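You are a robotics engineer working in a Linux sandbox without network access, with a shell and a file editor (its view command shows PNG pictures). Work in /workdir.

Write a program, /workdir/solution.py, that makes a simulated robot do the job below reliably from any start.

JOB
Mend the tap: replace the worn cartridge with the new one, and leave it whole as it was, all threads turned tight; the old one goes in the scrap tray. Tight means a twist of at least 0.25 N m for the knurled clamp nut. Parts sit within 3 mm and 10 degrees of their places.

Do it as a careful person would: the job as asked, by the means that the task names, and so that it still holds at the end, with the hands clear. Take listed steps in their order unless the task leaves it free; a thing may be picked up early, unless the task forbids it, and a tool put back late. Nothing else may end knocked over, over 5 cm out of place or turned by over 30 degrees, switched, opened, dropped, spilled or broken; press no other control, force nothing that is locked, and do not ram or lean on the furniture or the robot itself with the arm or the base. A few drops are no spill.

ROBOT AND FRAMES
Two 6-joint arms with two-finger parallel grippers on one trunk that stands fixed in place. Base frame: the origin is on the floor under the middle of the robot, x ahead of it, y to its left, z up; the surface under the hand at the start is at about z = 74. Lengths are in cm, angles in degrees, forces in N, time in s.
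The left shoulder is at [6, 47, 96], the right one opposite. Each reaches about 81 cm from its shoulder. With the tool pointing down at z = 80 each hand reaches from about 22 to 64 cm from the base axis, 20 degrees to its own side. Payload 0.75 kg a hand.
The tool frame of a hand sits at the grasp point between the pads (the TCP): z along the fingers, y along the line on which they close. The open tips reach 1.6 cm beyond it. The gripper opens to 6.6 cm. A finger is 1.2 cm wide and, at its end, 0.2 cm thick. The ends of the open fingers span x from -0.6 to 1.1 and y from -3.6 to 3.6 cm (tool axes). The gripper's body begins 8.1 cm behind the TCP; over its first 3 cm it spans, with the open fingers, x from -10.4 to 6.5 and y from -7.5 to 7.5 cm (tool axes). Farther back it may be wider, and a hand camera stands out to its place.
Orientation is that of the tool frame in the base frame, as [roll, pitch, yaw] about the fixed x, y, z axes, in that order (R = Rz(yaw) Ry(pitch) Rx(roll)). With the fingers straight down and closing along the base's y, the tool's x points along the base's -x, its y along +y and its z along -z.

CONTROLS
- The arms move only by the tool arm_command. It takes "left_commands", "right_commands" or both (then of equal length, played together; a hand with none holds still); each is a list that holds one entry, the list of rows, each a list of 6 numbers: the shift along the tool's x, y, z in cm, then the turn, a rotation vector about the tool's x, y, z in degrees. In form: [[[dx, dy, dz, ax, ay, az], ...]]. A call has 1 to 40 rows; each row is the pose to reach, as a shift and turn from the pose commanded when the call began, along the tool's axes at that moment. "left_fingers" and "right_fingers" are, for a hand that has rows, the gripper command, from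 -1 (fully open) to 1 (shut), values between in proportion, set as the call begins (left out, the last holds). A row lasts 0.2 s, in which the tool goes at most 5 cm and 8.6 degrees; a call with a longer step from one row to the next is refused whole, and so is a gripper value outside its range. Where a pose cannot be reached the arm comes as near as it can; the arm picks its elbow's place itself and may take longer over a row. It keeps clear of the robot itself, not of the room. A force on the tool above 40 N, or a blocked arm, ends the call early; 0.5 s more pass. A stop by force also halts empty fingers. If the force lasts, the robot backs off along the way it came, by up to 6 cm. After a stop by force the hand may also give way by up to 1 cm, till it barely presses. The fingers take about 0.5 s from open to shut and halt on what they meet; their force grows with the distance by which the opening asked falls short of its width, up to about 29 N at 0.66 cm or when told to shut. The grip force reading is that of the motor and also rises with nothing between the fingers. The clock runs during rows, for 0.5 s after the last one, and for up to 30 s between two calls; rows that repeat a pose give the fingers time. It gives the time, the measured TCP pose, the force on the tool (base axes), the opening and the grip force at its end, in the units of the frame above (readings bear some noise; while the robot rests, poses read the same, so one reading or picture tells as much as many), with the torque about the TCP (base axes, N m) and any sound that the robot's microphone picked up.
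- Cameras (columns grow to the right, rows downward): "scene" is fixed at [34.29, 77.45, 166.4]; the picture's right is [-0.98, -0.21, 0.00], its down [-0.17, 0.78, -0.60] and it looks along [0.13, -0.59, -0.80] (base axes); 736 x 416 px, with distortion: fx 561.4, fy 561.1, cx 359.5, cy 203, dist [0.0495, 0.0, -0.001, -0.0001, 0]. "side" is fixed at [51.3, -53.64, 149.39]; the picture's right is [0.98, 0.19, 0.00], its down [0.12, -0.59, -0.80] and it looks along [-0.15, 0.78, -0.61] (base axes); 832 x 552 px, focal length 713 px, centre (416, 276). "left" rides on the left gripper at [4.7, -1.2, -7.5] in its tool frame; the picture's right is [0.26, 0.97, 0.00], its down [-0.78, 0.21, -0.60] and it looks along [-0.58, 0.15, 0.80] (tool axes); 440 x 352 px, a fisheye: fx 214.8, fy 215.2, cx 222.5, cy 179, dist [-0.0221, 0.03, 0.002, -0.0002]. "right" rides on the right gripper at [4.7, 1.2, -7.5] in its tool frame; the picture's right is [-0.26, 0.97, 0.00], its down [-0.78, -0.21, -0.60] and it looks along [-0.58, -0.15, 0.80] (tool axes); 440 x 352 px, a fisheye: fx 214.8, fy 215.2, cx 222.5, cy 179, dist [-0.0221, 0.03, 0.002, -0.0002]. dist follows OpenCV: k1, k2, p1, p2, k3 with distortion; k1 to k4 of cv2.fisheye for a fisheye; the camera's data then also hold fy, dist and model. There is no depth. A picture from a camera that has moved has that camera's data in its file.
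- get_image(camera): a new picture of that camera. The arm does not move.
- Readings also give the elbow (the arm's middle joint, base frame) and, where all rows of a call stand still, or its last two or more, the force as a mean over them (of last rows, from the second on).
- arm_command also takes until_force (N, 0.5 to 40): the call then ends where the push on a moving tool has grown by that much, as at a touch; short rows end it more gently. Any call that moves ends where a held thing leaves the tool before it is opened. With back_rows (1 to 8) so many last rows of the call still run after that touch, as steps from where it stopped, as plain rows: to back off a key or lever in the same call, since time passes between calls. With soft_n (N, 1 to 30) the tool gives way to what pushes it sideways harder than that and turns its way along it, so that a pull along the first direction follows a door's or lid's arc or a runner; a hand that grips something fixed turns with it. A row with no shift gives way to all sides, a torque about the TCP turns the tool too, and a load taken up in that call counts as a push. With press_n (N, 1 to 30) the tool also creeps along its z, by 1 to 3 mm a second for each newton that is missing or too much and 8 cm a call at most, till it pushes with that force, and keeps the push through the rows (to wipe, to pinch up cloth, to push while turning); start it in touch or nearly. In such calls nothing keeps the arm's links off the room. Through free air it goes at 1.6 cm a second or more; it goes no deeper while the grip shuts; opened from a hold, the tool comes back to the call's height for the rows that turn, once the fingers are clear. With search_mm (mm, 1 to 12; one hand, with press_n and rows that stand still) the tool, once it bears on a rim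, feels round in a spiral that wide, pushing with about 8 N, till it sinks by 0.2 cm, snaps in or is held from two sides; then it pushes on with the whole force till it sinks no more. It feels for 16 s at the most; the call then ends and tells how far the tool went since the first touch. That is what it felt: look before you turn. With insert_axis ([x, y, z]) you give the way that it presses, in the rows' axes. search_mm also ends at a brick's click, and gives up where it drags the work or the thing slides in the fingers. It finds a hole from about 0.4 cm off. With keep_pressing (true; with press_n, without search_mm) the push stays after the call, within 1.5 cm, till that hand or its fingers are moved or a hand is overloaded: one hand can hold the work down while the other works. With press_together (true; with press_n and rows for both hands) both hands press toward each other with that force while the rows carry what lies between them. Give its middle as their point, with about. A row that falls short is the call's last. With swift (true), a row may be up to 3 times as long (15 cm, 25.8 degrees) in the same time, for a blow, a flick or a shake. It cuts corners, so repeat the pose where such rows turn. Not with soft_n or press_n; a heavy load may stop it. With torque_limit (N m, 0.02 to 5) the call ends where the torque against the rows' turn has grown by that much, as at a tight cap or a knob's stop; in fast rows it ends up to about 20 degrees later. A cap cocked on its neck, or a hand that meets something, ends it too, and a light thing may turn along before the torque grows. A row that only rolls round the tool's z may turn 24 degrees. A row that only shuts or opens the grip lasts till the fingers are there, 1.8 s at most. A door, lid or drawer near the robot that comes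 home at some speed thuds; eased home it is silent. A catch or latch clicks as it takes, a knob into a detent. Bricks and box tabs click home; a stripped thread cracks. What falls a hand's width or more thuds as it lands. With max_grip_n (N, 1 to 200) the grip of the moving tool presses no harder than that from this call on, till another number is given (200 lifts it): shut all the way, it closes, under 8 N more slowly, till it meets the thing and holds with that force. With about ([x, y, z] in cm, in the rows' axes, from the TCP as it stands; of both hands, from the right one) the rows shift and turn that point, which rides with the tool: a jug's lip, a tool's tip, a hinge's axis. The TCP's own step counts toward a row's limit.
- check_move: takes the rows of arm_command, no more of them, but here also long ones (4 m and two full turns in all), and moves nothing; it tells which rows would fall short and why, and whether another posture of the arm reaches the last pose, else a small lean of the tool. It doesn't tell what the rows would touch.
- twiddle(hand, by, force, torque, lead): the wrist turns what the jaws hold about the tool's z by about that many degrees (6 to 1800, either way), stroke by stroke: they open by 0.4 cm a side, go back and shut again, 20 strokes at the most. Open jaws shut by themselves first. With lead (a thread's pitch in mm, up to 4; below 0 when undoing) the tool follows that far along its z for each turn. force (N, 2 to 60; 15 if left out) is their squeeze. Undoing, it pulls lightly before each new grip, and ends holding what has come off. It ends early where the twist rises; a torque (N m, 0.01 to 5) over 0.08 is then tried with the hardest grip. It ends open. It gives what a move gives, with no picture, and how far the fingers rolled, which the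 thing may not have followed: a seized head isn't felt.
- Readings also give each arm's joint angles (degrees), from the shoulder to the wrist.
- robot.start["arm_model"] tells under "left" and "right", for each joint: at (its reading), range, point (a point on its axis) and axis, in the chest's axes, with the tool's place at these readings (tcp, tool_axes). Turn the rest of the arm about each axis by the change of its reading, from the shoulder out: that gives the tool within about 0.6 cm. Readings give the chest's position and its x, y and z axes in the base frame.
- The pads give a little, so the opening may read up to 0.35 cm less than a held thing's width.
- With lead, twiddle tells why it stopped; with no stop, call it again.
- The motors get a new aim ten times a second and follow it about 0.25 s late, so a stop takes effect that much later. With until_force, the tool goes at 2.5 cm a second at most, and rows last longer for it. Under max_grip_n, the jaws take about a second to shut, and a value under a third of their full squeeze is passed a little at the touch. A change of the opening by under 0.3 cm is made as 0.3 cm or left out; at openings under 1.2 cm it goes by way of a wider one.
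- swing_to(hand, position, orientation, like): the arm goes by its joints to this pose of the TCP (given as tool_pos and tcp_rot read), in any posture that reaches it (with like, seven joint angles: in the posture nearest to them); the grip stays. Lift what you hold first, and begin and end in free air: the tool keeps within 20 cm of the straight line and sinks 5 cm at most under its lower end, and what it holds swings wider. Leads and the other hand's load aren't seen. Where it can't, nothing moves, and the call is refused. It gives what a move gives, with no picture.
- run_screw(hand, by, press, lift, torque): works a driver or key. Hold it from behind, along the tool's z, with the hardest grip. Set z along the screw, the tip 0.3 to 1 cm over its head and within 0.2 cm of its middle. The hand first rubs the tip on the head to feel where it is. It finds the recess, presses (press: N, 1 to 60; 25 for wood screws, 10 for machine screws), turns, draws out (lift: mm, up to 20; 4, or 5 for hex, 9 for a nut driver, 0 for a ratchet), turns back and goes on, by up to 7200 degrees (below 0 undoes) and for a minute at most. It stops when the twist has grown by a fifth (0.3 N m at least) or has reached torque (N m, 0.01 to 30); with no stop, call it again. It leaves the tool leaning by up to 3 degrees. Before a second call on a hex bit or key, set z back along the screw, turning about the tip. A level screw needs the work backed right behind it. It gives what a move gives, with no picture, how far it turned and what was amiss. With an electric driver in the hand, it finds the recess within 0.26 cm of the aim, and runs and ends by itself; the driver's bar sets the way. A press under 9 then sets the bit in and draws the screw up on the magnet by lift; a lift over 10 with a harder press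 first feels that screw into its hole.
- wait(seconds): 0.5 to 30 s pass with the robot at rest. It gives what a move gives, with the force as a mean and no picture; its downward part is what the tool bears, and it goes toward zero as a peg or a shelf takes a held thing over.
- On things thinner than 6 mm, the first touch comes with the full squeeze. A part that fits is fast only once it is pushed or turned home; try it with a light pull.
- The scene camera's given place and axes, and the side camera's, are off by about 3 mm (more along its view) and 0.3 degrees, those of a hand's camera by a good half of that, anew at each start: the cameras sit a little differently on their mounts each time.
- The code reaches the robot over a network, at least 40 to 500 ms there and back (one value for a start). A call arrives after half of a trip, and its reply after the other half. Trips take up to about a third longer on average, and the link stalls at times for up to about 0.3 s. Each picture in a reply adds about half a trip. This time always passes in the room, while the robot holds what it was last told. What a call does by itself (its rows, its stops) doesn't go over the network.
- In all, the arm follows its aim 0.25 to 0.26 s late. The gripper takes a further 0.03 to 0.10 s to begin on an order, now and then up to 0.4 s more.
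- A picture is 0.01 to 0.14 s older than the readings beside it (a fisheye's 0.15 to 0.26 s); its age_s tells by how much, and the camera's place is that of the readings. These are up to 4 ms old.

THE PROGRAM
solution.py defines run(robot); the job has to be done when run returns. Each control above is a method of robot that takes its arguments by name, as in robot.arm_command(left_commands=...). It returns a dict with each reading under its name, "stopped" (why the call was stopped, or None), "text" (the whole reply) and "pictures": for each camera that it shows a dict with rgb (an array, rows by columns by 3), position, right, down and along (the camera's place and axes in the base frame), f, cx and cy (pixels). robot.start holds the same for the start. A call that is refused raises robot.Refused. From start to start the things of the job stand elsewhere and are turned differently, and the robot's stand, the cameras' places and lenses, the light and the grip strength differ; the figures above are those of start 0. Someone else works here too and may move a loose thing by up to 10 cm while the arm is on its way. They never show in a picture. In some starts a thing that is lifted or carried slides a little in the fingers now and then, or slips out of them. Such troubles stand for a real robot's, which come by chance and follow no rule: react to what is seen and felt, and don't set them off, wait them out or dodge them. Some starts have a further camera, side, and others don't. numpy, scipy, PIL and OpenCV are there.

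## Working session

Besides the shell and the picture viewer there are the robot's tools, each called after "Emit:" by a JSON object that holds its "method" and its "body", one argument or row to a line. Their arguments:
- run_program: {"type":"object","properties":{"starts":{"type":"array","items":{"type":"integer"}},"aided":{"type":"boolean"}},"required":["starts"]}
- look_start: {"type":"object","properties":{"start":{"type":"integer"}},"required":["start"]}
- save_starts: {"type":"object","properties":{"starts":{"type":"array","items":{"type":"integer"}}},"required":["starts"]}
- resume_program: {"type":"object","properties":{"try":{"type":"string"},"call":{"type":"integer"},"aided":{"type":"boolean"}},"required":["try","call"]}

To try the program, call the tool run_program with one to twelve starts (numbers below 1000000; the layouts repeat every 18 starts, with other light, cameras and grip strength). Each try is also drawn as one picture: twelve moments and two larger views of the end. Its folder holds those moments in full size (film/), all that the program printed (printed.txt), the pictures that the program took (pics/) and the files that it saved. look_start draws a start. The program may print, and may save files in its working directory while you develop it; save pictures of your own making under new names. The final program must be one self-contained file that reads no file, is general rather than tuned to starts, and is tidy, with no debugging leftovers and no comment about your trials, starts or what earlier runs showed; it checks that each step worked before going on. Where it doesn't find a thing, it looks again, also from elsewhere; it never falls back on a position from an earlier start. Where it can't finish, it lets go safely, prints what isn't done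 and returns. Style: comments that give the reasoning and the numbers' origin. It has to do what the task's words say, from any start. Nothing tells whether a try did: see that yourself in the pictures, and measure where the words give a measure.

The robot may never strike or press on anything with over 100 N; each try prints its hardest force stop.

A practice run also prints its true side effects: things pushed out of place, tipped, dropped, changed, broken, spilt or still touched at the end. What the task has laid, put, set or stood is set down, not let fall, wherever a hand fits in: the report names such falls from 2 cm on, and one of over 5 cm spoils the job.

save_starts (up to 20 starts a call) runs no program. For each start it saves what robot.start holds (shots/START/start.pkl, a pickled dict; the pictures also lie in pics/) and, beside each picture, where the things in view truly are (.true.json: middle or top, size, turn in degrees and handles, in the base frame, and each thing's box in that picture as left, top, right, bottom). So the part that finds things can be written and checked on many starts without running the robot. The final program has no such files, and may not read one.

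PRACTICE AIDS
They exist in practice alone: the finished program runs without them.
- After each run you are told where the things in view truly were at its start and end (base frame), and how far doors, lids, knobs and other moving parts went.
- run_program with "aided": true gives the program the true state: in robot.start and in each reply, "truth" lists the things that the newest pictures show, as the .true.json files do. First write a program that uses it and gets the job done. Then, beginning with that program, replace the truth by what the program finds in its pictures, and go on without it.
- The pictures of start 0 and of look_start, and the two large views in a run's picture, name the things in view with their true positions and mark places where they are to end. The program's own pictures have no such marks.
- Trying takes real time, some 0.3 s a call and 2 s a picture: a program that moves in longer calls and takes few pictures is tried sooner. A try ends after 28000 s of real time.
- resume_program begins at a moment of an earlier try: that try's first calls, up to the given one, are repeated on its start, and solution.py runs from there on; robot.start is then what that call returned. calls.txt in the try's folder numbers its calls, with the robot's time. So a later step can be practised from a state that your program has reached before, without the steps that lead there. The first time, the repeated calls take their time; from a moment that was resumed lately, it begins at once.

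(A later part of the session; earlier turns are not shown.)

```bash
cd /workdir; sed -n 1075,1400p solution.py
```

```text
class Job:
    HOVER = 6.0         # cm over a grasp: the fingertips clear every part, and the camera sees it
    SEEN = 0.5          # the share of a part's contours that counts as seeing it
    HELD = 0.4          # the same between the fingers, which hide some of them
    MOVED = 11.0        # cm: somebody may move a loose thing by 10

    def __init__(self, robot):
        self.robot, self.bench = robot, Bench()
        self.left, self.right = Hand(robot, "left", self.bench), Hand(robot, "right", self.bench)
        self.scene = View(robot.start["pictures"]["scene"])
        # The hands and their leans, in the order of choice; leaning ahead lengthens the reach.
        self.ways = [(self.left, 0)] + [(hand, lean) for lean in (15, 25, 33, 42, 0, -15)
                                        for hand in (self.left, self.right)]
        self.lever, self.shroud, self.nut, self.ring = Lever(), Shroud(), Nut(), Ring()
        self.worn, self.new = WornCartridge(), NewCartridge()
        self.parts = [self.lever, self.shroud, self.nut, self.ring, self.worn, self.new]
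        self.tap = self.tray = None
        self.taken = []     # places on the bench that turned out not to be bare

    # -- finding things -----------------------------------------------------------------------

    def overview(self):
        """A new picture of the fixed camera, in the map's frame, with the arms out of the way."""
        for hand in (self.right, self.left):
            hand.park()
        picture = self.robot.get_image(camera="scene")["pictures"]["scene"]
        return View(picture).placed(self.scene.p, self.scene.R)

    def survey(self):
        """Map the bench, and measure the tap's axis and the direction of its lever."""
        hand, views = self.left, [self.overview(), self.scene]
        block = next((b for b in map(find_block, views) if b is not None), None)
        if block is None:
            raise Trouble("the tap was not found")
        self.bench.hidden = np.array([[*block[:2], z, 4.0] for z in (79, 83, 87, 91)])
        for view in views:
            self.bench.add(view)
        top, sights = at_height(block, LEVER_TOP), []
        for yaw, z in ((0, 97), (0, 95), (90, 95), (-90, 95), (-170, 95)):
            hand.travel(at_height(top, z), tool_rot(yaw))
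            view = hand.look(learn=True)
            dots = find_dots(view, top, 4 if z > 95 else 1)
            if dots is not None and hand.score > 0.6:
                top = view.hit(dots, LEVER_TOP).mean(0)
                sights.append((view.p, *view.rays(dots)))
        if len(sights) < 3:
            raise Trouble("the tap's lever was not found")
        origins, to_red, to_blue = np.moveaxis(sights, 1, 0)
        red, blue = meet(origins, to_red), meet(origins, to_blue)
        top = (red + blue) / 2
        self.tap, self.lever.aim = at_height(top, BENCH_Z), bearing(blue - red) - 90
        # The fixed camera's distance is known to 1 % only; the tap's height sets the scale.
        self.bench.hidden = np.array([[*top[:2], z, 3.5] for z in (79, 83, 87, 91)])
        self.bench.rescale((LEVER_TOP - BENCH_Z) / (top[2] - BENCH_Z), self.tap)
        self.scene, hand.matched_at = self.bench.views[0], None
        for part in self.parts[:5]:
            part.foot = at_height(self.tap, part.seat_z)
        self.lever.R = turn(UP * self.lever.aim)
        self.tray = self.scan(find_tray, self.scene, "scrap tray")
        self.new.foot = self.scan(find_blue, self.scene, self.new.name)

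    def lookouts(self, centre):
        """Pictures from travelling height, round a place; each with the middle of what it shows."""
        for offset in sorted(itertools.product((0, -12, 12), (0, -14, 14)), key=np.count_nonzero):
            place = at_height(centre[:2] + offset, Hand.TRAVEL_Z)
            hand = self.left if place[1] > -5 else self.right
            R = tool_rot(hand.azimuth(place))
            place = hand.overhead(at_height((max(place[0], 28), place[1]), 0), R)
            self.use(hand).travel(place, R)
            yield hand.look(), at_height(place + 4 * heading(hand.azimuth(place)), BENCH_Z)

    def scan(self, finder, view, name):
        """Find a coloured thing in the fixed camera's picture, or else with the hands' cameras."""
        middle = np.array([48.0, 0.0, BENCH_Z])
        views = itertools.chain([view], (seen for seen, _ in self.lookouts(middle)))
        for place in (finder(view, middle, 32) for view in views):
            if place is not None:
                return place
        raise Trouble(f"the {name} was not found")

    def follow_tray(self, view):
        """Note where the tray is now, for somebody may have moved it."""
        tray = find_tray(view, self.tray, self.MOVED)
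        self.tray = self.scan(find_tray, self.overview(), "scrap tray") if tray is None else tray

    def stands(self, view, part, near, reach, floor=0.0):
        """Whether a picture shows the part standing near a place; if so, its pose is noted."""
        near = at_height(near, BENCH_Z + floor)
        seen, foot, R = part.fit(view, near, upright(part.R), reach, 0.15, 1.5)
        # Seen aslant, a cartridge that lies is much like one that stands.
        if isinstance(part, Cartridge) and seen < 0.7 and self.lies(view, part, near, reach + 3):
            raise Mishap(f"the {part.name} has fallen over")
        # Over a wide area chance fits score up to 0.65.  And two parts cannot stand in one place.
        if seen <= (self.SEEN if reach < 3 else 0.66) or any(
                apart(foot, other.foot) < 3 for other in self.parts if other is not part):
            return False
        part.foot, part.R = foot, upright(R)
        return True

    def lies(self, view, part, near, reach):
        """Whether a picture shows a cartridge on its side near a place; if so, its pose is noted."""
        seen, foot, R = part.fit_lying(view, near, reach)
        if seen > self.SEEN:
            part.foot, part.R = foot, R
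        return seen > self.SEEN

    def sits(self, view, part):
        """Whether a picture shows the part on the tap; if so, its pose is noted."""
        seen, foot, R = part.fit(view, at_height(self.tap, part.foot[2]), upright(part.R), 0.2, 1.2, 2)
        if seen > self.SEEN:
            part.foot, part.R = foot, upright(R)
        return seen > self.SEEN

    def seek(self, part):
        """Find a part that is not where it was."""
        for view, middle in self.lookouts(part.foot):
            if self.stands(view, part, middle, self.MOVED):
                return
        raise Trouble(f"the {part.name} was not found")

    def look_down_on(self, place, z, wrists=(0, 90, 160)):
        """A picture with the left camera, which is 4.8 cm off the tool's axis, over a place."""
        hand = self.use(self.left)
        for wrist in wrists:
            R = tool_rot(hand.azimuth(place) + wrist)
            p = at_height(place - 0.85 * R @ hand.mount, z)
            if hand.reaches(p, R):
                break
        hand.travel(p, R)
        return hand.look()

    def read_notch(self):
        """Measure the direction of the gap in the empty seat's brass rim."""
        for wrists in ((0, 90, 160), (-90, -160), (160,)):      # the chrome mirrors other things
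            view = self.look_down_on(self.tap, 92, wrists)
            middle, seen = find_collar(view, self.tap)
            notch, clarity = find_mark(view, middle, 1.94, 0.9)
            if seen > self.SEEN and clarity > 4:
                self.new.aim = notch
                return
        raise Trouble("the notch for the cartridge's lug was not found")

    def read_lug(self):
        """Measure the direction of the new cartridge's lug, which stands out seen from above."""
        new = self.new
        for _ in range(4):
            view = self.look_down_on(new.foot, BENCH_Z + 9.5)
            if not any(self.stands(view, new, new.foot, reach) for reach in (1.5, self.MOVED)):
                self.seek(new)
            elif apart(view.p, new.foot) < 1.8:
                lug, clarity = find_mark(view, new.foot + 3.2 * UP, 1.92, 0.75)
                if clarity > 5:
                    new.R, new.lug_read_at = turn(UP * lug), new.foot
                    return
        raise Trouble("the new cartridge's lug was not found")

    # -- choosing hands and places ------------------------------------------------------------

    def use(self, hand):
        """Get the other arm out of this one's way."""
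        (self.right if hand is self.left else self.left).park()
        return hand

    def is_clear(self, hand, part, p, R):
        """Whether a hand reaches a grasp, with the gripper's body clear of what stands round it."""
        # The collar's rim, the spout (rising to 12.3 cm at 16 from the axis), a cartridge's top.
        points = [at_height(self.tap + 2.75 * heading(a), COLLAR_Z) for a in range(0, 360, 45)]
        points += [self.tap + 7.5 * UP + d * (heading(self.lever.aim) + 0.3 * UP) for d in range(4, 19)]
        points += [other.foot + 7.3 * UP for other in (self.worn, self.new) if other is not part]
        q = (np.array(points) - p) @ R
        # The body spans x from -10.4 to 6.5 and y from -7.5 to 7.5, from 8.1 behind the tool point.
        gaps = np.maximum(0, np.maximum([-10.4, -7.5, -np.inf] - q, q - [6.5, 7.5, -8.1]))
        # The wrist meets the trunk 22.5 cm from the robot's middle.
        return (hand.reaches(p + self.HOVER * UP, R) and apart(p - 20 * R[:, 2], (0, 0)) > 24.5
                and np.linalg.norm(gaps, axis=1).min() > 0.8)

    def serves(self, hand, lean, part, place):
        """Whether a hand that leans so far can take a part that stands here."""
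        R = tool_rot(hand.facing(place, lean), lean)
        return self.is_clear(hand, part, part.grasp_point(at_height(place, BENCH_Z), R), R)

    def way(self, part, *places):
        """The hand and the lean that serve all these places: the left, upright, if it can."""
        for hand, lean in self.ways:
            if all(self.serves(hand, lean, part, place) for place in places):
                return hand, lean
        raise Trouble(f"the {part.name} is, or has to go, out of reach")

    def has_room(self, part, place, radius):
        """Whether the bench is bare round a place, and stays well clear of the other things."""
        others = [other.foot + span * other.R[:, 0] for other in self.parts if other is not part
                  for span in other.spans if not other.on_tap()] + self.taken
        return (apart(place, self.tray) > radius + 7 and self.bench.is_bare(place, radius)
                and all(apart(place, other) > radius + 4.5 for other in others))

    def free_spots(self, part, near):
        """The places with room for a part, the nearest first."""
        places = [np.array([x, y, BENCH_Z]) for x in range(28, 60, 2) for y in range(-36, 64, 2)]
        for place in sorted(places, key=lambda place: apart(place, near)):
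            # The gripper's body stands out by 12.8 cm, the tap's by 2.75.
            if apart(place, self.tap) > 16 and all(
                    self.has_room(part, place + span * heading(0), 5) for span in part.spans):
                yield place
        raise Trouble(f"there is no room for the {part.name}")

    # -- taking and putting down --------------------------------------------------------------

    def grip(self, hand, part, R, lean=0):
        """Come down on a part from just over it, and shut the fingers."""
        if not hand.descend(part.grasp_point(part.foot, R), R):
            hand.relax()
            raise Mishap(f"something was in the way to the {part.name}")
        # Fingers that shut on a part that somebody has just moved would knock it over.
        if not part.on_tap():
            seen, _, _ = part.fit(hand.look(), part.foot, part.R, 0.3, 0.15, 1.5)
            if seen < self.HELD:
                raise Mishap(f"the {part.name} is not between the fingers")
        if abs(hand.shut(part.squeeze) - part.width) > 0.3:
            raise Mishap(f"the {part.name} was not gripped")
        # Closing brings the part to the middle between the fingers.
        part.foot = part.foot - hand.R[:, 1] * (hand.R[:, 1] @ (part.foot + part.grip * UP - hand.p))
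        hand.lean = lean
        hand.hold(part)

    def yaw_at_tap(self, part):
        """The hand's yaw for pulling a part off or pushing it home.

        Under load the soft arm strays along its reach.  Fingers that close along that line keep
        the part from twisting out of them; only the lever has to be held across its blade.
        """
        return self.lever.aim if part is self.lever else self.left.azimuth(self.tap) + 90

    def draw_off(self, part):
        """Pull the held part up off the tap; a push fit takes up to 25 N."""
        hand = self.left
        for _ in range(4):
            hand.press(30, 2.0, way=UP)
            if hand.load()[0][2] > part.seat_z + part.entry + 0.3:
                return True
        return False

    def approach_on_tap(self, part):
        """Bring the open hand over a part on the tap, and see that it is there."""
        hand, R = self.use(self.left), tool_rot(self.yaw_at_tap(part))
        for height in (4.0, 6.0):
            hand.travel(part.grasp_point(part.foot, R) + height * UP, R)
            if self.sits(hand.look(), part):
                return R
        raise Trouble(f"the {part.name} is not on the tap")

    def take_off(self, part):
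        """Take a part off the tap, and keep it in the left hand."""
        R = self.approach_on_tap(part)
        # As built, these two sit true on the axis; they are seen from the pose that puts parts back.
        if part in (self.shroud, self.nut) and self.worn.on_tap():
            self.tap = at_height(0.3 * self.tap + 0.7 * part.foot, BENCH_Z)
        if part is self.nut:
            return self.unscrew()
        seated = part.foot[2] < part.seat_z + 0.45      # a picture gives the height to 0.3 cm
        part.foot = at_height(self.tap, part.seat_z if seated else part.foot[2])
        self.grip(self.left, part, R)
        if not self.draw_off(part):
            raise Mishap(f"the {part.name} does not come off")

    def grip_for(self, part, *places):
        """The hand, lean and yaw for picking a part up to take it to these places."""
        hand, lean = self.way(part, part.foot, *places)
        azimuth = hand.facing(part.foot, lean)
        if (hand, lean) != (self.left, 0) or part.aim is None:
            return hand, lean, azimuth
        if part is self.new and (part.lug_read_at is None or apart(part.lug_read_at, part.foot) > 0.8):
            self.read_lug()
        # As the hand will stand at the tap, so far as the wrist turns (175 degrees either way).
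        yaw = bearing(part.R[:, 0]) - part.aim + self.yaw_at_tap(part)
        return hand, lean, azimuth + np.clip(wrap(yaw - azimuth), -165, 165)

    def pick_up(self, part, *places):
        """Pick a part up from the bench.  It is looked at first, for it may have been moved."""
        if part.has_fallen():
            self.stand_up(part)
        for _ in range(6):
            hand, lean, yaw = self.grip_for(part, *places)
            R, was = tool_rot(yaw, lean), (part.foot, part.R)
            self.use(hand).travel(part.grasp_point(part.foot, R) + self.HOVER * UP, R)
            view = hand.look()
            if not any(self.stands(view, part, part.foot, reach) for reach in (2, self.MOVED)):
                self.seek(part)
            elif (apart(part.foot, was[0]) < (0.8 if part is self.new and lean == 0 else 2)
                  and angle_between(part.R[:, 0], was[1][:, 0]) < 8):
                self.grip(hand, part, R, lean)
                hand.lift(hand.p[2] + 4)
                return hand
        raise Trouble(f"the {part.name} could not be picked up")

    def carry(self, hand, foot, yaw):
        """Bring the held part upright to a place, and look how it sits in the fingers there."""
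        part = hand.part
        hand.travel(*hand.carrying_to(foot, yaw))
        view = hand.look()
        # The pose noted at the grasp is good to 2 mm; only a clearly better fit shows a slide.
        kept = part.fit(view, *hand.load(), 0.25, 0.3, 1.5)
        slid = part.fit(view, *hand.load(), 1.0, 1.5, 6)
        seen, part.foot, part.R = slid if slid[0] > kept[0] + 0.1 else kept
        if seen < self.HELD:
            part.foot, part.R = hand.load()
        hand.hold(part)
        return view

    def lower(self, hand, z):
        """Lower the held part till it bears, which should be with its foot at this height."""
        for _ in range(3):
            before = hand.p[2]
            hand.press(3, 3.2)
            if hand.load()[0][2] < z + 0.25 or hand.p[2] > before - 0.1:
                break
        hand.part.foot, hand.part.R = hand.load()

    def set_down(self, hand, place, yaw, floor=0.0):
        """Lower the held part onto a place, let go, and see that it stands."""
        part = hand.part
        hand.move(*hand.carrying_to(at_height(place, BENCH_Z + floor + 1.8), yaw))
        self.lower(hand, BENCH_Z + floor)
        if part.foot[2] > BENCH_Z + floor + 1.0:
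            self.taken.append(place)
            raise Mishap(f"something was in the way of the {part.name}")
        hand.open()
```

```bash
cd /workdir; sed -n 1400,1710p solution.py
```

```text
        hand.open()
        hand.lift(hand.p[2] + self.HOVER)
        view = hand.look()
        if not self.stands(view, part, part.foot, 2, floor):
            raise Mishap(f"the {part.name} does not stand where it was put")
        return view

    def stand_aside(self, hand, near, *ways):
        """Stand the held part on a bare place that the left hand, upright, and these ways serve."""
        part, ways = hand.part, [(self.left, 0), (hand, hand.lean), *ways]
        for _ in range(4):
            # Out to 54 cm the left hand also gets over a place at travelling height.
            place = next(spot for spot in self.free_spots(part, near)
                         if apart(spot, self.left.shoulder) < 54
                         and all(self.serves(*way, part, spot) for way in ways))
            yaw = hand.facing(place, hand.lean)
            if part is self.lever and not hand.lean:
                yaw = hand.yaw_for(0)
            # From 3 cm beyond it, the camera sees the place in the rows above the held part.
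            view = self.carry(hand, hand.overhead(place + 3 * heading(yaw), tool_rot(yaw, hand.lean))
                              - part.grip * UP, yaw)
            if not self.bench.shows_taken(view, place, view.project(part.foot + 2.2 * hand.R[:, 0])[1]):
                return self.set_down(hand, place, yaw)
            self.taken.append(place)
        raise Trouble(f"there is no room for the {part.name}")

    def put_on(self, part):
        """Lower the held part onto the tap and push it home, feeling for the way in if it catches."""
        hand = self.left

        def pose(over_seat):
            yaw = self.yaw_at_tap(part) if part.aim is None else hand.yaw_for(part.aim)
            return hand.carrying_to(at_height(self.tap, part.seat_z + over_seat), yaw), yaw

        def over_seat():
            return hand.load()[0][2] - part.seat_z
        self.carry(hand, at_height(self.tap, part.seat_z + part.entry + 4), pose(0)[1])
        # On a steady way down the joints' friction is steady too, and the corrections settle.
        for above in (2.6, 1.8, 1.1, 0.7, 0.5, 0.35, 0.2):
            hand.correct(*pose(part.entry + above)[0])
            if above < 1 and apart(hand.load()[0], self.tap) < 0.08:
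                break
        hand.press(4, 0.8 + part.entry / 1.6)
        if over_seat() > part.sunk:
            hand.press(7, 0.4, search_mm=4)
        if over_seat() > part.sunk:
            raise Mishap(f"the {part.name} did not find its way in")
        # Push fits take up to 25 N.  A push that is not straight jams, so the hand gives way sideways.
        # At 30 N the arm bends by 0.2 cm, so a part that is home reads that much under its seat.
        if part.tight_fit:
            hand.press(15, 2.0, soft_n=3)
            for _ in range(3):
                before = over_seat()
                hand.press(30, 2.6, soft_n=3)
                if over_seat() < -0.3 or before - 0.15 < over_seat() < 0.2:
                    break
            if over_seat() > 0.4:
                raise Mishap(f"the {part.name} does not go home")
        part.foot, part.R = hand.load()
        hand.open()

    def check_seat(self, part, most):
        """Back off, and see that the part sits at most so far over its seat, the right way round."""
        hand = self.left
        hand.lift(hand.p[2] + 4.5)
        if not (self.sits(hand.look(), part) and part.foot[2] < part.seat_z + most
                and (part is not self.lever or abs(wrap(bearing(part.R[:, 0]) - part.aim)) < 7)):
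            raise Mishap(f"the {part.name} does not sit right")

    # -- a cartridge that has fallen over ------------------------------------------------------

    def take_lying(self, hand, part, fingers, side):
        """Grip a lying cartridge across its neck, and lift it."""
        for reach in (self.MOVED, 2):
            p, R = part.grasp_across(fingers, side)
            self.use(hand).travel(p + self.HOVER * UP, R)
            if not self.lies(hand.look(), part, part.foot + 3 * part.R[:, 2], reach):
                self.seek(part)
                raise Mishap(f"the {part.name} has moved")
        hand.open(4.4)      # wide open, the lower of two leaning fingers would meet the bench
        if not hand.descend(*part.grasp_across(fingers, side)):
            hand.relax()
            raise Mishap(f"something was in the way to the {part.name}")
        if not 1.7 < hand.shut() < 4:       # neck or body
            raise Mishap(f"the {part.name} was not gripped")
        hand.hold(part)
        hand.lift(hand.p[2] + 4)

    def stand_up(self, part):
        """Stand a fallen cartridge on its foot again.

        So near the bench the hand cannot turn from upright to level, but it can from 35 degrees
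        one way to 55 the other.  For that the cartridge is first laid where the gripper's body has
        room behind it, pointing 45 degrees off the arm's line, clear of the wrist's dead point.
        """
        self.bench.add(self.overview())     # where it stood before, the bench is bare now
        for (hand, lean), off in itertools.product(self.ways, (0, 15, 30)):
            azimuth = hand.azimuth(part.foot)
            fingers = tool_rot(hand.facing(part.foot, lean) - np.copysign(off, azimuth), lean)[:, 2]
            side = 1 if heading(azimuth) @ part.R[:, 2] > 0 else -1
            if self.is_clear(hand, part, *part.grasp_across(fingers, side)):
                break
        else:
            raise Trouble(f"the {part.name} lies out of reach")
        self.take_lying(hand, part, fingers, side)
        hand.lean = 0

        def laying(place, yaw):
            foot = at_height(place + 4.55 * heading(yaw), part.LYING_Z + 2)
            return hand.carrying_to(foot, yaw + 180 * (side > 0), -heading(yaw))

        def suits(raiser, place, yaw):
            return (self.is_clear(hand, part, *laying(place, yaw))
                    and self.is_clear(raiser, part, place + 1.5 * UP, tool_rot(yaw + 180, -35))
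                    and self.is_clear(raiser, part, place + 5 * UP, tool_rot(yaw, 55))
                    and self.has_room(part, place - 8 * heading(yaw), 7))
        raiser, place, yaw = next((raiser, place, raiser.azimuth(place) + off)
                                  for place in self.free_spots(part, part.foot)
                                  for raiser in (self.left, self.right) for off in (-45, 45)
                                  if suits(raiser, place, raiser.azimuth(place) + off))
        hand.travel(*laying(place, yaw))
        self.lower(hand, part.LYING_Z)
        hand.open(4.4)
        hand.lift(hand.p[2] + 4)
        hand.open()
        self.take_lying(raiser, part, tool_rot(yaw, 35)[:, 2], 1)
        raiser.lean = 55
        raiser.travel(*raiser.carrying_to(place + 2.5 * UP, yaw))
        self.lower(raiser, BENCH_Z)
        part.foot, part.R = at_height(part.foot, BENCH_Z), upright(part.R)
        raiser.open()
        raiser.lift(raiser.p[2] + self.HOVER)

    # -- the nut ------------------------------------------------------------------------------

    def reach_round_nut(self, wrist):
        """Bring the open fingers round the nut, on its axis, with the wrist at one end of its range."""
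        hand, nut = self.left, self.nut
        p = at_height(self.tap, nut.foot[2] + nut.grip)
        hand.roll(wrist - hand.wrist)
        hand.look()
        R = tool_rot(hand.azimuth(self.tap) + wrist)
        hand.move(p + 3.5 * UP, R)
        if not hand.descend(p, R):
            raise Mishap("something was in the way to the clamp nut")

    def unscrew(self):
        """Turn the nut in strokes of 320 degrees till it lifts off."""
        hand, nut = self.left, self.nut
        rise = nut.PITCH * 320 / 360
        self.reach_round_nut(-160)
        for stroke in range(1, 10):
            if abs(hand.shut() - nut.width) > 0.3:
                raise Mishap("the clamp nut was not gripped")
            hand.roll(320, rise)
            if stroke * rise > nut.THREAD:
                nut.foot = at_height(self.tap, nut.seat_z + nut.THREAD)
                hand.lean = 0
                hand.hold(nut)
                hand.press(8, 1.6, way=UP)
                if hand.load()[0][2] > nut.seat_z + nut.THREAD + 0.6 and self.draw_off(nut):
                    return
            hand.open()
            hand.roll(-160 - hand.wrist)
        raise Trouble("the clamp nut does not come off")

    def screw_on(self):
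        """Run the nut down with a light grip, which slips at the end; then tighten it by degrees."""
        hand, nut = self.left, self.nut
        self.reach_round_nut(160)
        for _ in range(9):
            hand.shut(15)
            hand.roll(-160 - hand.wrist, -nut.PITCH * 320 / 360, pace=15, torque_limit=0.2)
            if hand.stopped and hand.wrist > -130:
                hand.relax()
                if self.tighten():
                    break
            hand.open()
            hand.roll(160 - hand.wrist)
        else:
            raise Mishap("the clamp nut does not get tight")
        hand.relax()
        hand.open()

    def tighten(self):
        """Add to the twist till it reads 0.5 N m: the 0.25 asked, the wrist's friction and a margin."""
        hand, start = self.left, self.left.wrist
        hand.shut()
        for _ in range(20):
            if hand.moment[2] > 0.5:
                return True
            if hand.wrist < start - 25:
                break
            # The wrist's twist grows by 0.17 N m for each degree that its command leads.
            hand.roll(-np.clip((0.6 - hand.moment[2]) / 0.17, 1, 3))
        return False

    # -- the steps ----------------------------------------------------------------------------

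    def recover(self, part):
        """After a mishap, get the part to stand on the bench or sit on the tap, and know where."""
        self.new.lug_read_at = None
        for hand in (self.left, self.right):
            if hand.part and hand.width > 1:
                if apart(hand.p, self.tap) < 2:
                    self.draw_off(part)
                self.stand_aside(hand, self.tap + [-8, 18, 0])
            elif np.linalg.norm(hand.p - hand.home) > 5:
                if hand.part:
                    part.foot = hand.load()[0]
                hand.open()
                hand.lift(hand.p[2] + 4)
                if apart(part.foot, self.tap) < 2 and part.on_tap():
                    part.foot = at_height(self.tap, part.seat_z + 0.7)
                else:
                    part.foot = at_height(part.foot, BENCH_Z)

    def persist(self, step, part):
        """Do a step; after a mishap, begin it again from where the part has got to."""
        for attempt in range(8):
            try:
                if attempt:
                    self.recover(part)
                return step(part)
            except Mishap as mishap:
                print(f"{mishap}; trying again")
        raise Trouble(f"the {part.name} could not be handled")

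    def remove(self, part):
        if part.on_tap():
            self.take_off(part)
            self.stand_aside(self.left, self.tap + [-8, 18, 0])

    def scrap(self, worn):
        """Take the worn cartridge to the tray, changing the grip on the way if the tray is far."""
        if worn.has_fallen() and apart(worn.foot + 2 * worn.R[:, 2], self.tray) < 4.5:
            return      # it has slipped into the tray, where it may as well lie
        hand = self.left if worn.on_tap() else None
        if hand:
            self.take_off(worn)
        for _ in range(6):
            hand = hand or self.pick_up(worn, self.tray)
            if not self.serves(hand, hand.lean, worn, self.tray):
                self.stand_aside(hand, (self.tap + self.tray) / 2, self.way(worn, self.tray))
                hand = None
                continue
            yaw, was = hand.facing(self.tray, hand.lean), self.tray
            self.follow_tray(self.carry(hand, at_height(self.tray, BENCH_Z + self.HOVER), yaw))
            if apart(self.tray, was) < 2.5:
                self.follow_tray(self.set_down(hand, self.tray, yaw, floor=0.4))
                if apart(self.tray, worn.foot) < 3.5:       # the tray is 10 cm wide, the cartridge 3.5
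                    return
                hand = None
        raise Trouble("the worn cartridge did not get to the tray")

    def fit(self, part):
        """Put a part on the tap; one that the left hand cannot take upright is brought nearer first."""
        if part.on_tap():
            self.remove(part)
        hand = self.pick_up(part)
        while (hand, hand.lean) != (self.left, 0):
            self.stand_aside(hand, (self.tap + part.foot) / 2)
            hand = self.pick_up(part)
        self.put_on(part)
        if part is self.nut:
            self.check_seat(part, part.sunk)
            self.screw_on()
        self.check_seat(part, 0.5 if part is self.new else 0.3)

    def steps(self):
        """The job, as (what is still to do, how)."""
        yield "finding the tap", self.survey
        for part in (self.lever, self.shroud, self.nut, self.ring):
            yield f"taking off the {part.name}", functools.partial(self.persist, self.remove, part)
        yield "scrapping the worn cartridge", functools.partial(self.persist, self.scrap, self.worn)
        yield "finding the notch", self.read_notch
        for part in (self.new, self.ring, self.nut, self.shroud, self.lever):
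            yield f"fitting the {part.name}", functools.partial(self.persist, self.fit, part)

    def leave(self):
        """Put down what a hand still holds, and get the hands clear."""
        for hand in (self.left, self.right):
            if hand.part and not hand.part.has_fallen():
                with contextlib.suppress(Trouble, self.robot.Refused):
                    self.recover(hand.part)
            with contextlib.suppress(Trouble, self.robot.Refused):
                # What found no proper place is lowered where it is; a press goes 8 cm at most.
                for _ in range(3 if hand.part else 0):
                    hand.press(3, 6.0)
                if hand.width < hand.OPEN - 0.3:
                    hand.open()
                hand.park()


def run(robot):
    job = Job(robot)
    steps = list(job.steps())
    for done, (_, step) in enumerate(steps):
        try:
            step()
        except (Trouble, robot.Refused) as trouble:
            print(f"Stopped: {trouble}.  Not done: {', '.join(name for name, _ in steps[done:])}.")
            break
    else:
        print("The tap is mended, and the worn cartridge is in the scrap tray.")
    job.leave()
```

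```bash
cd /workdir; for s in 49 53 54 55 57; do echo "== $s"; cat runs/037_start$s/printed.txt; done; ls runs/037_start53 runs/037_start53/pics | head -120; cat dev/mk.sh; cat dev/hook.py dev/hook2.py; cat dev/cl.py dev/cq.py
```

```text
== 49
the pressure ring is not between the fingers; trying again
the shroud did not find its way in; trying again
The tap is mended, and the worn cartridge is in the scrap tray.
== 53
the pressure ring is not between the fingers; trying again
The tap is mended, and the worn cartridge is in the scrap tray.
== 54
the pressure ring is not between the fingers; trying again
The tap is mended, and the worn cartridge is in the scrap tray.
== 55
the pressure ring was not gripped; trying again
the worn cartridge slipped; trying again
the worn cartridge has fallen over; trying again
the shroud slipped; trying again
The tap is mended, and the worn cartridge is in the scrap tray.
== 57
the new cartridge does not sit right; trying again
the lever slipped; trying again
The tap is mended, and the worn cartridge is in the scrap tray.
runs/037_start53:
calls.txt
film
film.png
pics
printed.txt
solution.py

runs/037_start53/pics:
000_left.json
000_left.png
000_right.json
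000_right.png
000_scene.json
000_scene.png
000_side.json
000_side.png
005_scene.json
005_scene.png
008_left.json
008_left.png
012_left.json
012_left.png
016_left.json
016_left.png
021_left.json
021_left.png
025_left.json
025_left.png
030_left.json
030_left.png
043_left.json
043_left.png
051_left.json
051_left.png
057_left.json
057_left.png
072_left.json
072_left.png
080_left.json
080_left.png
085_left.json
085_left.png
087_left.json
087_left.png
127_left.json
127_left.png
134_left.json
134_left.png
139_left.json
139_left.png
152_left.json
152_left.png
158_left.json
158_left.png
163_left.json
163_left.png
175_left.json
175_left.png
182_left.json
182_left.png
188_right.json
188_right.png
196_right.json
196_right.png
203_right.json
203_right.png
210_right.json
210_right.png
216_left.json
216_left.png
220_left.json
220_left.png
226_left.json
226_left.png
233_left.json
233_left.png
240_left.json
240_left.png
258_left.json
258_left.png
262_left.json
262_left.png
271_left.json
271_left.png
275_left.json
275_left.png
277_left.json
277_left.png
280_left.json
280_left.png
288_left.json
288_left.png
294_left.json
294_left.png
305_left.json
305_left.png
309_left.json
309_left.png
316_left.json
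316_left.png
323_left.json
323_left.png
332_left.json
332_left.png
334_left.json
334_left.png
378_left.json
378_left.png
382_left.json
382_left.png
390_left.json
390_left.png
397_left.json
397_left.png
410_left.json
410_left.png
415_left.json
415_left.png
422_left.json
#!/bin/bash
# mk.sh extra.py ... : solution.py = src/*.py + extras
cd /workdir/dev; cat ../src/*.py "$@" > ../solution.py; python3 -m py_compile ../solution.py && wc -l ../solution.py


# ======================= dev only =======================
import pickle, time
np.set_printoptions(precision=2, suppress=True, linewidth=200)
LOG = []; WALL = []; CALLS = []; T0 = time.time()
TRUTH = {}
class Spy:
    def __init__(s, robot): s.r = robot; s.start = robot.start; s.Refused = robot.Refused; s.n = 0; s.last = robot.start
    def __getattr__(s, name):
        f = getattr(s.r, name)
        def call(**kw):
            t0 = time.time(); d = f(**kw); s.n += 1; WALL.append((name, time.time() - t0)); s.last = d if 'time_s' in d else s.last
            if 'pictures' in d and d['pictures']:
                s.pic = d
                for t in d.get('truth', []): TRUTH[t['name']] = t
            if d.get('stopped'): print('   STOP', s.n, d['stopped'].split('; the commanded')[0][:130])
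            for l in d['text'].split('\n'):
                if 'sound' in l or 'microphone' in l: print('   SOUND', s.n, l[:200])
            return d
        return call
_look = Hand.look
def look(self, *a, tag='', **k):
    v = _look(self, *a, **k); d = self.robot.pic
    LOG.append(dict(tag=tag, n=self.robot.n, side=self.side, pic=d['pictures'][self.side], truth=d.get('truth'), cp=v.p, cR=v.R, p=self.p, R=self.R, width=self.width, score=self.score, mount=self.mount, mount_R=self.mount_R))
    if VERBOSE: print('look', len(LOG) - 1, tag, 'n', self.robot.n, '%.2f' % self.score, self.shift, turn_of(self.twist))
    return v
Hand.look = look
VERBOSE = True
def show(h, tag=''):
    print(tag, 'n', h.robot.n, 'p', h.p, 'lead', h.aim_p - h.read_p, 'F', h.force, 'M', h.moment, 'w', h.width, 'j6 %.0f' % h.wrist, (h.stopped or '')[:60])
def brief(*names):
    for t in TRUTH.values():
        if any(n in t['name'] for n in names): print('     T', t['name'], t.get('centre'), t['yaw'], t.get('tilt'), t.get('foot_top_z'))
def save():
    pickle.dump(LOG, open('log.pkl', 'wb')); pickle.dump((CALLS, WALL), open('calls.pkl', 'wb'))
    print('wall %.0f' % (time.time() - T0), {n: (sum(w[0] == n for w in WALL), round(sum(w[1] for w in WALL if w[0] == n))) for n in set(w[0] for w in WALL)})
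_command = Hand._command
def command(self, rows, **k):
    try: _command(self, rows, **k)
    finally: d = self.robot.last; CALLS.append(dict(n=self.robot.n, side=self.side, aim_p=self.aim_p, aim_R=self.aim_R, p=self.read_p, R=self.read_R, F=self.force, M=self.moment, q=d[self.side + '_joint angles'], mean=d.get(self.side + '_mean force'), k=k, stopped=self.stopped, rows=len(rows), text=d['text']))
Hand._command = command

STEPS = False
_correct = Hand.correct
def correct(self, p, R, **k):
    _correct(self, p, R, **k)
    if STEPS: print('      err', self.p - p, 'z %.2f' % self.p[2], 'lead', self.aim_p - self.read_p, 'F', self.force, 'rot', turn_of(self.R @ R.T))
Hand.correct = correct
def checkpoint(J, name):
    r = J.robot; hands = (J.left, J.right)
    J.robot = None
    for h in hands: h.robot = None
    b = J.bench; keep = b.points, b.total, b.weight; b.points = b.total = b.weight = None
    for v in b.views: v._tint = None
    def enc(o):
        if type(o).__name__ in CLASSES: return ('@', type(o).__name__, id(o), enc(o.__dict__))
        if isinstance(o, dict): return {k: enc(v) for k, v in o.items()}
        if isinstance(o, list): return [enc(v) for v in o]
        return o
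    pickle.dump((enc(J), r.n, TRUTH), open(f'cp_{name}.pkl', 'wb')); print('CHECKPOINT', name, r.n)
    b.points, b.total, b.weight = keep; J.robot = r
    for h in hands: h.robot = r
CLASSES = ('Job', 'Hand', 'Bench', 'View', 'Lever', 'Shroud', 'Nut', 'Ring', 'WornCartridge', 'NewCartridge')
def restore(robot, run, name):
    import glob
    e, n, t = pickle.load(open(glob.glob(f'/workdir/runs/{run}*/cp_{name}.pkl')[0], 'rb')); TRUTH.update(t); seen = {}
    def dec(o):
        if isinstance(o, tuple) and len(o) == 4 and isinstance(o[0], str) and o[0] == '@':
            if o[2] not in seen:
                x = seen[o[2]] = object.__new__(globals()[o[1]]); x.__dict__.update(dec(o[3]))
            return seen[o[2]]
        if isinstance(o, dict): return {k: dec(v) for k, v in o.items()}
        if isinstance(o, list): return [dec(v) for v in o]
        return o
    J = dec(e); robot.n = n; J.robot = J.left.robot = J.right.robot = robot
    J.bench.points = Bench().points; J.bench.rebuild()
    return J

def vslide(h,p,R,tag):
    ok=h.descend(p,R); show(h,tag+(' ok' if ok else ' HELD')); return ok
def extra(h): print('    ',[l[:200] for l in h.robot.last['text'].split('\n') if not l.startswith(('left','right','chest','time','stops so'))])


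# tracing of the job's steps
KEY={'pressure ring':'pressure ring','clamp nut':'knurled clamp nut','shroud':'chrome shroud','lever':'tap lever','worn cartridge':'worn cartridge','new cartridge':'new cartridge'}
TAG=['']; VERBOSE=False; JOB=[]
def tstr(name):
    t=TRUTH.get(KEY.get(name,name))
    return '' if t is None else 'T %s y%d t%d z%.1f'%(t['centre'][:2],t['yaw'],t['tilt'],t['foot_top_z'][0])
def trace(cls,name):
    f=getattr(cls,name)
    def g(self,*a,**k):
        old=TAG[0]; p=[x.name for x in a if isinstance(x,Part)] or [x.part.name for x in a if isinstance(x,Hand) and x.part]
        TAG[0]=name+' '+(p[0].split(' ')[0] if p else ''); r=self.robot
        print('>',name,*p,'n',r.n,'t %.0f'%r.last['time_s'],'wall %.0f'%(time.time()-T0),flush=True)
        try: return f(self,*a,**k)
        finally: TAG[0]=old
    setattr(cls,name,g)
for _n in ('survey','take_off','pick_up','stand_aside','set_down','put_on','check_seat','screw_on','read_notch','read_lug','seek','recover','leave','scrap','stand_up','take_lying'): trace(Job,_n)
def look2(self,*a,**k):
    v=look(self,*a,tag=TAG[0],**k)
    if self.score<.8: print('      look',len(LOG)-1,self.side,'score %.2f'%self.score,self.shift,turn_of(self.twist))
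    return v
Hand.look=look2
_fit=Part.fit
def fit(self,view,foot,R,aside,height,tilt):
    q,f,Q=_fit(self,view,foot,R,aside,height,tilt)
    print('    fit',len(LOG)-1,self.name[:8],'q %.2f'%q,f,'d',f-foot,'tilt %.1f yaw %.1f'%(angle_between(Q[:,2],UP),bearing(Q[:,0])),tstr(self.name))
    if LOG: LOG[-1].setdefault('fits',[]).append((type(self).__name__,foot,R,aside,height,tilt,q,f,Q))
    return q,f,Q
Part.fit=fit
_fl=Cartridge.fit_lying
def fit_lying(self,view,near,reach):
    q,f,Q=_fl(self,view,near,reach)
    print('    lying',len(LOG)-1,self.name[:8],'q %.2f'%q,f+3.65*Q[:,2],'head %.0f'%bearing(Q[:,2]),tstr(self.name)); return q,f,Q
Cartridge.fit_lying=fit_lying
_mark=find_mark
def find_mark(*a):
    r=_mark(*a); print('    mark %.1f clarity %.1f'%r); return r
_tray=find_tray
def find_tray(*a):
    r=_tray(*a); print('    tray',r,tstr('scrap tray')); return r
_press=Hand.press
def press(self,force,seconds,way=-UP,**k):
    p0=self.p; t0=self.robot.last['time_s']
    try: _press(self,force,seconds,way,**k)
    finally:
        c=CALLS[-1]; print('    press',force,'up' if way[2]>0 else '',k or '','%.0fs'%(self.robot.last['time_s']-t0),'d',c['p']+self.shift-p0,'F',c['F'],'| anchored d',self.read_p-c['p'],'F',self.force,'foot',self.load()[0] if self.part else '','w',self.width)
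Hand.press=press
_grip=Job.grip
def grip(self,hand,part,R,lean=0):
    n=self.robot.n
    try: _grip(self,hand,part,R,lean)
    finally: print('    grip',hand.side,lean,'calls',self.robot.n-n,'w',hand.width,'j6 %.0f'%hand.wrist,'held',hand.grasp[0] if hand.part else None,'F',hand.force)
Job.grip=grip
_roll=Hand.roll
def roll(self,angle,*a,**k):
    w=self.wrist; _roll(self,angle,*a,**k)
    if self.width<6 and TAG[0].startswith(('screw','take_off clamp')): print('    roll %.1f -> %.1f'%(angle,self.wrist-w),'Mz',self.moment[2],'p',self.p,'F',self.force,'w',self.width)
Hand.roll=roll
_run=run
_Job=Job
import builtins,re
TRACE=[]
def print(*a,flush=False): TRACE.append(' '.join(str(x) for x in a))
def finish():
    save(); open('trace.txt','w').write('\n'.join(TRACE)+'\n')
    for l in TRACE:
        if not l.startswith((' ','>','wall')): builtins.print(l[:110])
def run(robot):
    try: _run(Spy(robot))
    finally: finish()
import sys,pickle,glob,numpy as np
from scipy.spatial.transform import Rotation
np.set_printoptions(precision=2, suppress=True, linewidth=220)
run=sorted(glob.glob('/workdir/runs/'+sys.argv[1]+'*'))[-1]
C,W=pickle.load(open(run+'/calls.pkl','rb')); a,b=int(sys.argv[2]),int(sys.argv[3])
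for c in C:
    if a<=c['n']<=b:
        w=[l for l in c['text'].split('\n') if l.startswith(c['side']+'_width')]
        print(c['n'],c['side'][0],'r',c['rows'],'p',c['p'],'lead',c['aim_p']-c['p'],Rotation.from_matrix(c['aim_R']@c['R'].T).as_rotvec(degrees=True).round(1),'F',np.array(c['F']),'M',np.array(c['M']),'w',w[0].split(':')[1] if w else '',c['k'] or '',(c['stopped'] or '')[:80])
import sys,pickle,glob,numpy as np
from scipy.spatial.transform import Rotation
np.set_printoptions(precision=1, suppress=True, linewidth=220)
run=sorted(glob.glob('/workdir/runs/'+sys.argv[1]+'*'))[-1]
C,W=pickle.load(open(run+'/calls.pkl','rb')); a,b=int(sys.argv[2]),int(sys.argv[3])
for c in C:
    if a<=c['n']<=b:
        print(c['n'],c['side'][0],'r',c['rows'],'p',c['p'],'z',c['R'][:,2].round(2),'q',np.array(c['q'])[[0,1,3,4,5,6]].round(),[l[:230] for l in c['text'].split('\n') if not l.startswith(('left_','right_','chest','time','stops so','get_','pic'))][:2])
```

```bash
cd /workdir; cp solution.py dev/solution_037.py; dev/mk.sh hook.py hook2.py
```

```text
1858 ../solution.py
```

Emit:
{"method": "run_program", "body": {
  "starts": [49,53,54,55,57],
  "aided": true
}}

```text
start 49: the program ran to its end; ended at 756 s after 397 calls; force stops 0; side effects: none; picture: runs/038_start49/film.png
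truly, at the start (base frame, cm): new cartridge middle [41.4, 0.0, 77.6], turned -100.0 degrees; chrome shroud middle [49.0, 25.0, 87.0], turned -90.0 degrees; tap lever middle [52.6, 25.0, 90.2], turned -90.0 degrees; mixer scrap top [54.1, 2.1, 74.4], turned -145.0 degrees; scrap tray middle [54.1, 2.1, 75.2], turned -145.0 degrees
truly, at the end (base frame, cm): new cartridge middle [48.9, 25.0, 86.9], turned -89.0 degrees; chrome shroud middle [49.0, 25.0, 87.0], turned -92.0 degrees; tap lever middle [52.5, 25.0, 90.2], turned -90.0 degrees; worn cartridge middle [55.0, 1.7, 78.0], turned 134.0 degrees; mixer scrap top [54.1, 2.1, 74.4], turned -145.0 degrees
The tap is mended, and the worn cartridge is in the scrap tray.

start 53: the program ran to its end; ended at 868 s after 383 calls; force stops 0; side effects: none; picture: runs/038_start53/film.png
truly, at the start (base frame, cm): new cartridge middle [34.9, -3.4, 77.6], turned 121.0 degrees; chrome shroud middle [49.0, 15.0, 87.0], turned -90.0 degrees; tap lever middle [52.6, 15.0, 90.2], turned -90.0 degrees; mixer scrap top [53.8, -3.5, 74.4], turned -82.0 degrees; scrap tray middle [53.8, -3.5, 75.2], turned -82.0 degrees
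truly, at the end (base frame, cm): new cartridge middle [48.9, 15.0, 86.9], turned -90.0 degrees; chrome shroud middle [49.0, 15.0, 87.0], turned -91.0 degrees; tap lever middle [52.6, 14.9, 90.2], turned -91.0 degrees; worn cartridge middle [53.5, -3.3, 78.0], turned 170.0 degrees; mixer scrap top [53.8, -3.5, 74.4], turned -82.0 degrees
The tap is mended, and the worn cartridge is in the scrap tray.

start 54: the program ran to its end; ended at 745 s after 366 calls; force stops 0; side effects: none; picture: runs/038_start54/film.png
truly, at the start (base frame, cm): new cartridge middle [35.6, -4.1, 77.6], turned 40.0 degrees; chrome shroud middle [49.0, 25.0, 87.0], turned -90.0 degrees; tap lever middle [52.6, 25.0, 90.2], turned -90.0 degrees; mixer scrap top [37.2, 12.4, 74.4], turned -74.0 degrees; scrap tray middle [37.2, 12.4, 75.2], turned -74.0 degrees
truly, at the end (base frame, cm): new cartridge middle [48.9, 25.0, 86.9], turned -86.0 degrees; chrome shroud middle [49.0, 25.0, 87.0], turned -93.0 degrees; tap lever middle [52.6, 25.0, 90.2], turned -90.0 degrees; worn cartridge middle [37.5, 12.5, 78.0], turned 165.0 degrees; mixer scrap top [37.2, 12.4, 74.4], turned -74.0 degrees
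The tap is mended, and the worn cartridge is in the scrap tray.

start 55: the program ran to its end; ended at 862 s after 458 calls; force stops 0; side effects: none; picture: runs/038_start55/film.png
truly, at the start (base frame, cm): new cartridge middle [45.5, 9.1, 77.6], turned -112.0 degrees; chrome shroud middle [54.0, 20.0, 87.0], turned -90.0 degrees; tap lever middle [57.6, 20.0, 90.2], turned -90.0 degrees; mixer scrap top [46.9, -8.2, 74.4], turned -70.0 degrees; scrap tray middle [46.9, -8.2, 75.2], turned -70.0 degrees
truly, at the end (base frame, cm): new cartridge middle [53.9, 20.0, 86.9], turned -89.0 degrees; chrome shroud middle [54.0, 20.0, 87.0], turned -94.0 degrees; tap lever middle [57.6, 20.0, 90.2], turned -90.0 degrees; worn cartridge middle [47.2, -7.5, 78.0], turned 144.0 degrees; mixer scrap top [46.9, -8.2, 74.4], turned -70.0 degrees
the new cartridge slipped; trying again
the new cartridge has fallen over; trying again
The tap is mended, and the worn cartridge is in the scrap tray.

start 57: the program ran to its end; ended at 723 s after 396 calls; force stops 0; side effects: none; picture: runs/038_start57/film.png
truly, at the start (base frame, cm): new cartridge middle [60.7, 5.7, 77.6], turned 14.0 degrees; chrome shroud middle [49.0, 20.0, 87.0], turned -90.0 degrees; tap lever middle [52.6, 20.0, 90.2], turned -90.0 degrees; mixer scrap top [41.4, -5.4, 74.4], turned -24.0 degrees; scrap tray middle [41.4, -5.4, 75.2], turned -24.0 degrees
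truly, at the end (base frame, cm): new cartridge middle [48.9, 20.0, 86.9], turned -90.0 degrees; chrome shroud middle [49.0, 20.0, 87.0], turned -93.0 degrees; tap lever middle [52.6, 19.9, 90.2], turned -91.0 degrees; worn cartridge middle [41.6, -5.9, 78.0], turned 156.0 degrees; mixer scrap top [41.4, -5.4, 74.4], turned -24.0 degrees
the lever slipped; trying again
The tap is mended, and the worn cartridge is in the scrap tray.
```

```bash
cd /workdir; for s in 49 53 54 55 57; do echo "== $s"; grep -n -A8 "pick_up pressure" runs/038_start$s/trace.txt | cut -c1-170; done
```

```text
== 49
103:> pick_up pressure ring n 244 t 461 wall 641
104-    fit 35 pressure q 0.90 [44.43 53.94 73.99] d [ 0.01 -0.   -0.01] tilt 0.1 yaw -53.6 T [44.2, 53.6] y-142 t0 z74.0
105-    fit 36 pressure q 0.96 [44.42 53.93 74.02] d [-0.01 -0.01  0.03] tilt 0.2 yaw -53.6 T [44.2, 53.6] y-142 t0 z74.0
106-    grip left 0 calls 8 w 3.69 j6 -4 held [ 0.09 -0.01  1.68] F [-2.4 -0.7  1.1]
107-> put_on pressure ring n 257 t 482 wall 663
108-    fit 37 pressure q 0.81 [48.78 25.7  93.81] d [-0.03 -0.    0.06] tilt 0.8 yaw -0.2 T [48.7, 25.2] y-89 t1 z93.8
109-    fit 37 pressure q 0.79 [48.79 25.69 93.82] d [-0.02 -0.    0.07] tilt 2.2 yaw -0.2 T [48.7, 25.2] y-89 t1 z93.8
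110-    press 4   4s d [ 0.    0.01 -2.78] F [ 0.8 -0.7  1.8] | anchored d [ 0.   -0.02 -0.05] F [ 2.2 -0.8 -1.9] foot [49.01 25.48 86.96] w 3.69
111-    press 7  {'search_mm': 4} 19s d [-0.07  0.07 -0.4 ] F [-7.3  3.6 10.2] | anchored d [-0.01  0.    0.  ] F [ 1.7 -1.1  0.1] foot [48.96 25.55 86.56] w 3.69
== 53
89:> pick_up pressure ring n 218 t 503 wall 655
90-    fit 31 pressure q 0.91 [50.17 43.49 74.  ] d [-0.01  0.   -0.  ] tilt 0.1 yaw -57.3 T [50.3, 43.6] y-149 t0 z74.0
91-    fit 32 pressure q 0.94 [50.18 43.49 74.02] d [ 0.01 -0.01  0.02] tilt 0.2 yaw -57.3 T [50.3, 43.6] y-149 t0 z74.0
92-    grip left 0 calls 8 w 3.72 j6 5 held [0.42 0.02 1.82] F [-1.7  0.6  3.4]
93-> put_on pressure ring n 231 t 528 wall 679
94-    fit 33 pressure q 0.84 [48.95 16.09 93.74] d [0.02 0.06 0.03] tilt 3.5 yaw 4.7 T [49.1, 15.8] y-86 t3 z93.7
95-    fit 33 pressure q 0.86 [48.96 16.1  93.76] d [0.03 0.06 0.04] tilt 4.9 yaw 4.7 T [49.1, 15.8] y-86 t3 z93.7
96-    press 4   4s d [ 0.12 -0.09 -0.84] F [-1.   1.7  4.2] | anchored d [-0.08  0.09 -0.1 ] F [ 5.5 -3.7  1. ] foot [48.86 15.22 88.46] w 3.74
97-    press 7  {'search_mm': 4} 21s d [ 0.06  0.21 -2.02] F [ 11.2 -11.6   6.7] | anchored d [-0.01 -0.02  0.02] F [ 7.6 -4.2  3.3] foot [48.95 15.36 86.46] w 3.72
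== 54
91:> pick_up pressure ring n 217 t 455 wall 613
92-    fit 32 pressure q 0.91 [50.38 53.76 73.99] d [-0.01  0.03 -0.01] tilt 0.1 yaw -54.4 T [50.3, 53.5] y-148 t0 z74.0
93-      look 33 left score 0.79 [0.04 0.13 0.04] [ 2.43  0.77 -0.22]
94-    fit 33 pressure q 0.95 [50.38 53.77 74.03] d [-0.    0.02  0.04] tilt 0.1 yaw -54.4 T [50.3, 53.5] y-148 t0 z74.0
95-    grip left 0 calls 8 w 3.67 j6 -0 held [0.26 0.01 1.74] F [-0.3  0.6  3.9]
96-> put_on pressure ring n 230 t 479 wall 638
97-    fit 34 pressure q 0.84 [49.09 25.94 93.59] d [-0.04 -0.02  0.06] tilt 2.5 yaw 2.8 T [49.1, 25.5] y-92 t2 z93.5
98-    fit 34 pressure q 0.84 [49.09 25.94 93.6 ] d [-0.04 -0.02  0.07] tilt 3.0 yaw 2.8 T [49.1, 25.5] y-92 t2 z93.5
99-    press 4   4s d [ 0.05  0.   -3.15] F [1.2 0.9 3.1] | anchored d [0. 0. 0.] F [ 3.9 -0.5  0.3] foot [49.03 25.39 86.64] w 3.67
== 55
116:> pick_up pressure ring n 296 t 572 wall 757
117-    fit 39 pressure q 0.91 [56.5  48.02 74.  ] d [ 0.   -0.01 -0.  ] tilt 0.1 yaw -61.3 T [55.4, 47.1] y-153 t0 z74.0
118-      look 40 left score 0.78 [ 1.13  1.02 -0.04] [-0.79  1.31 -1.31]
119-    fit 40 pressure q 0.97 [56.51 48.04 74.03] d [0.01 0.02 0.03] tilt 0.2 yaw -61.3 T [55.4, 47.1] y-153 t0 z74.0
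120-    grip left 0 calls 8 w 3.68 j6 3 held [ 0.19 -0.01  1.66] F [-2.5  0.7  2.9]
121-> put_on pressure ring n 309 t 592 wall 775
122-    fit 41 pressure q 0.89 [54.68 21.3  93.91] d [-0.02  0.02 -0.04] tilt 0.6 yaw -1.7 T [53.8, 20.3] y-95 t0 z93.8
123-    fit 41 pressure q 0.89 [54.69 21.31 93.9 ] d [-0.01  0.03 -0.05] tilt 1.5 yaw -1.8 T [53.8, 20.3] y-95 t0 z93.8
124-    press 4   4s d [-0.02 -0.01 -2.69] F [-0.1 -0.2  7. ] | anchored d [-0.01  0.    0.01] F [ 7.6 -5.   4. ] foot [54.94 20.93 86.64] w 3.68
== 57
101:> pick_up pressure ring n 232 t 419 wall 580
102-    fit 34 pressure q 0.90 [50.25 47.5  73.98] d [-0.02 -0.02 -0.02] tilt 0.1 yaw -56.7 T [50.3, 48.2] y-153 t0 z74.0
103-    fit 35 pressure q 0.95 [50.27 47.56 73.99] d [0.03 0.05 0.01] tilt 0.2 yaw -56.7 T [50.3, 48.2] y-153 t0 z74.0
104-    grip left 0 calls 8 w 3.67 j6 2 held [0.09 0.01 1.65] F [-3.4 -0.3  1.2]
105-> put_on pressure ring n 245 t 439 wall 604
106-    fit 36 pressure q 0.82 [49.01 20.44 93.42] d [-0.03 -0.06 -0.2 ] tilt 2.5 yaw 3.2 T [49.1, 20.6] y-97 t3 z93.5
107-    fit 36 pressure q 0.84 [49.02 20.44 93.41] d [-0.02 -0.06 -0.21] tilt 3.2 yaw 3.2 T [49.1, 20.6] y-97 t3 z93.5
108-    press 4   4s d [ 0.05  0.01 -2.67] F [-0.8  1.3 12.5] | anchored d [-0.03  0.01  0.02] F [0.3 0.4 0.3] foot [48.98 19.72 86.69] w 3.67
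109-> check_seat pressure ring n 259 t 461 wall 640
```

```bash
cd /workdir; grep -n "get_image\|fingers" runs/037_start53/calls.txt | sed -n 1,200p | cut -c1-150 | awk -F: '$1>255 && $1<340'; head -5 runs/037_start53/calls.txt | cut -c1-300
```

```text
260:260 575.0 s get_image
264:264 585.7 s get_image
271:271 595.1 s get_image
277:277 609.7 s get_image
286:286 624.3 s get_image
288:288 627.3 s get_image
329:329 719.6 s get_image
333:333 730.4 s get_image
1 6.6 s arm_command
2 11.9 s arm_command
3 12.4 s get_image
4 19.2 s arm_command
5 19.8 s get_image
```

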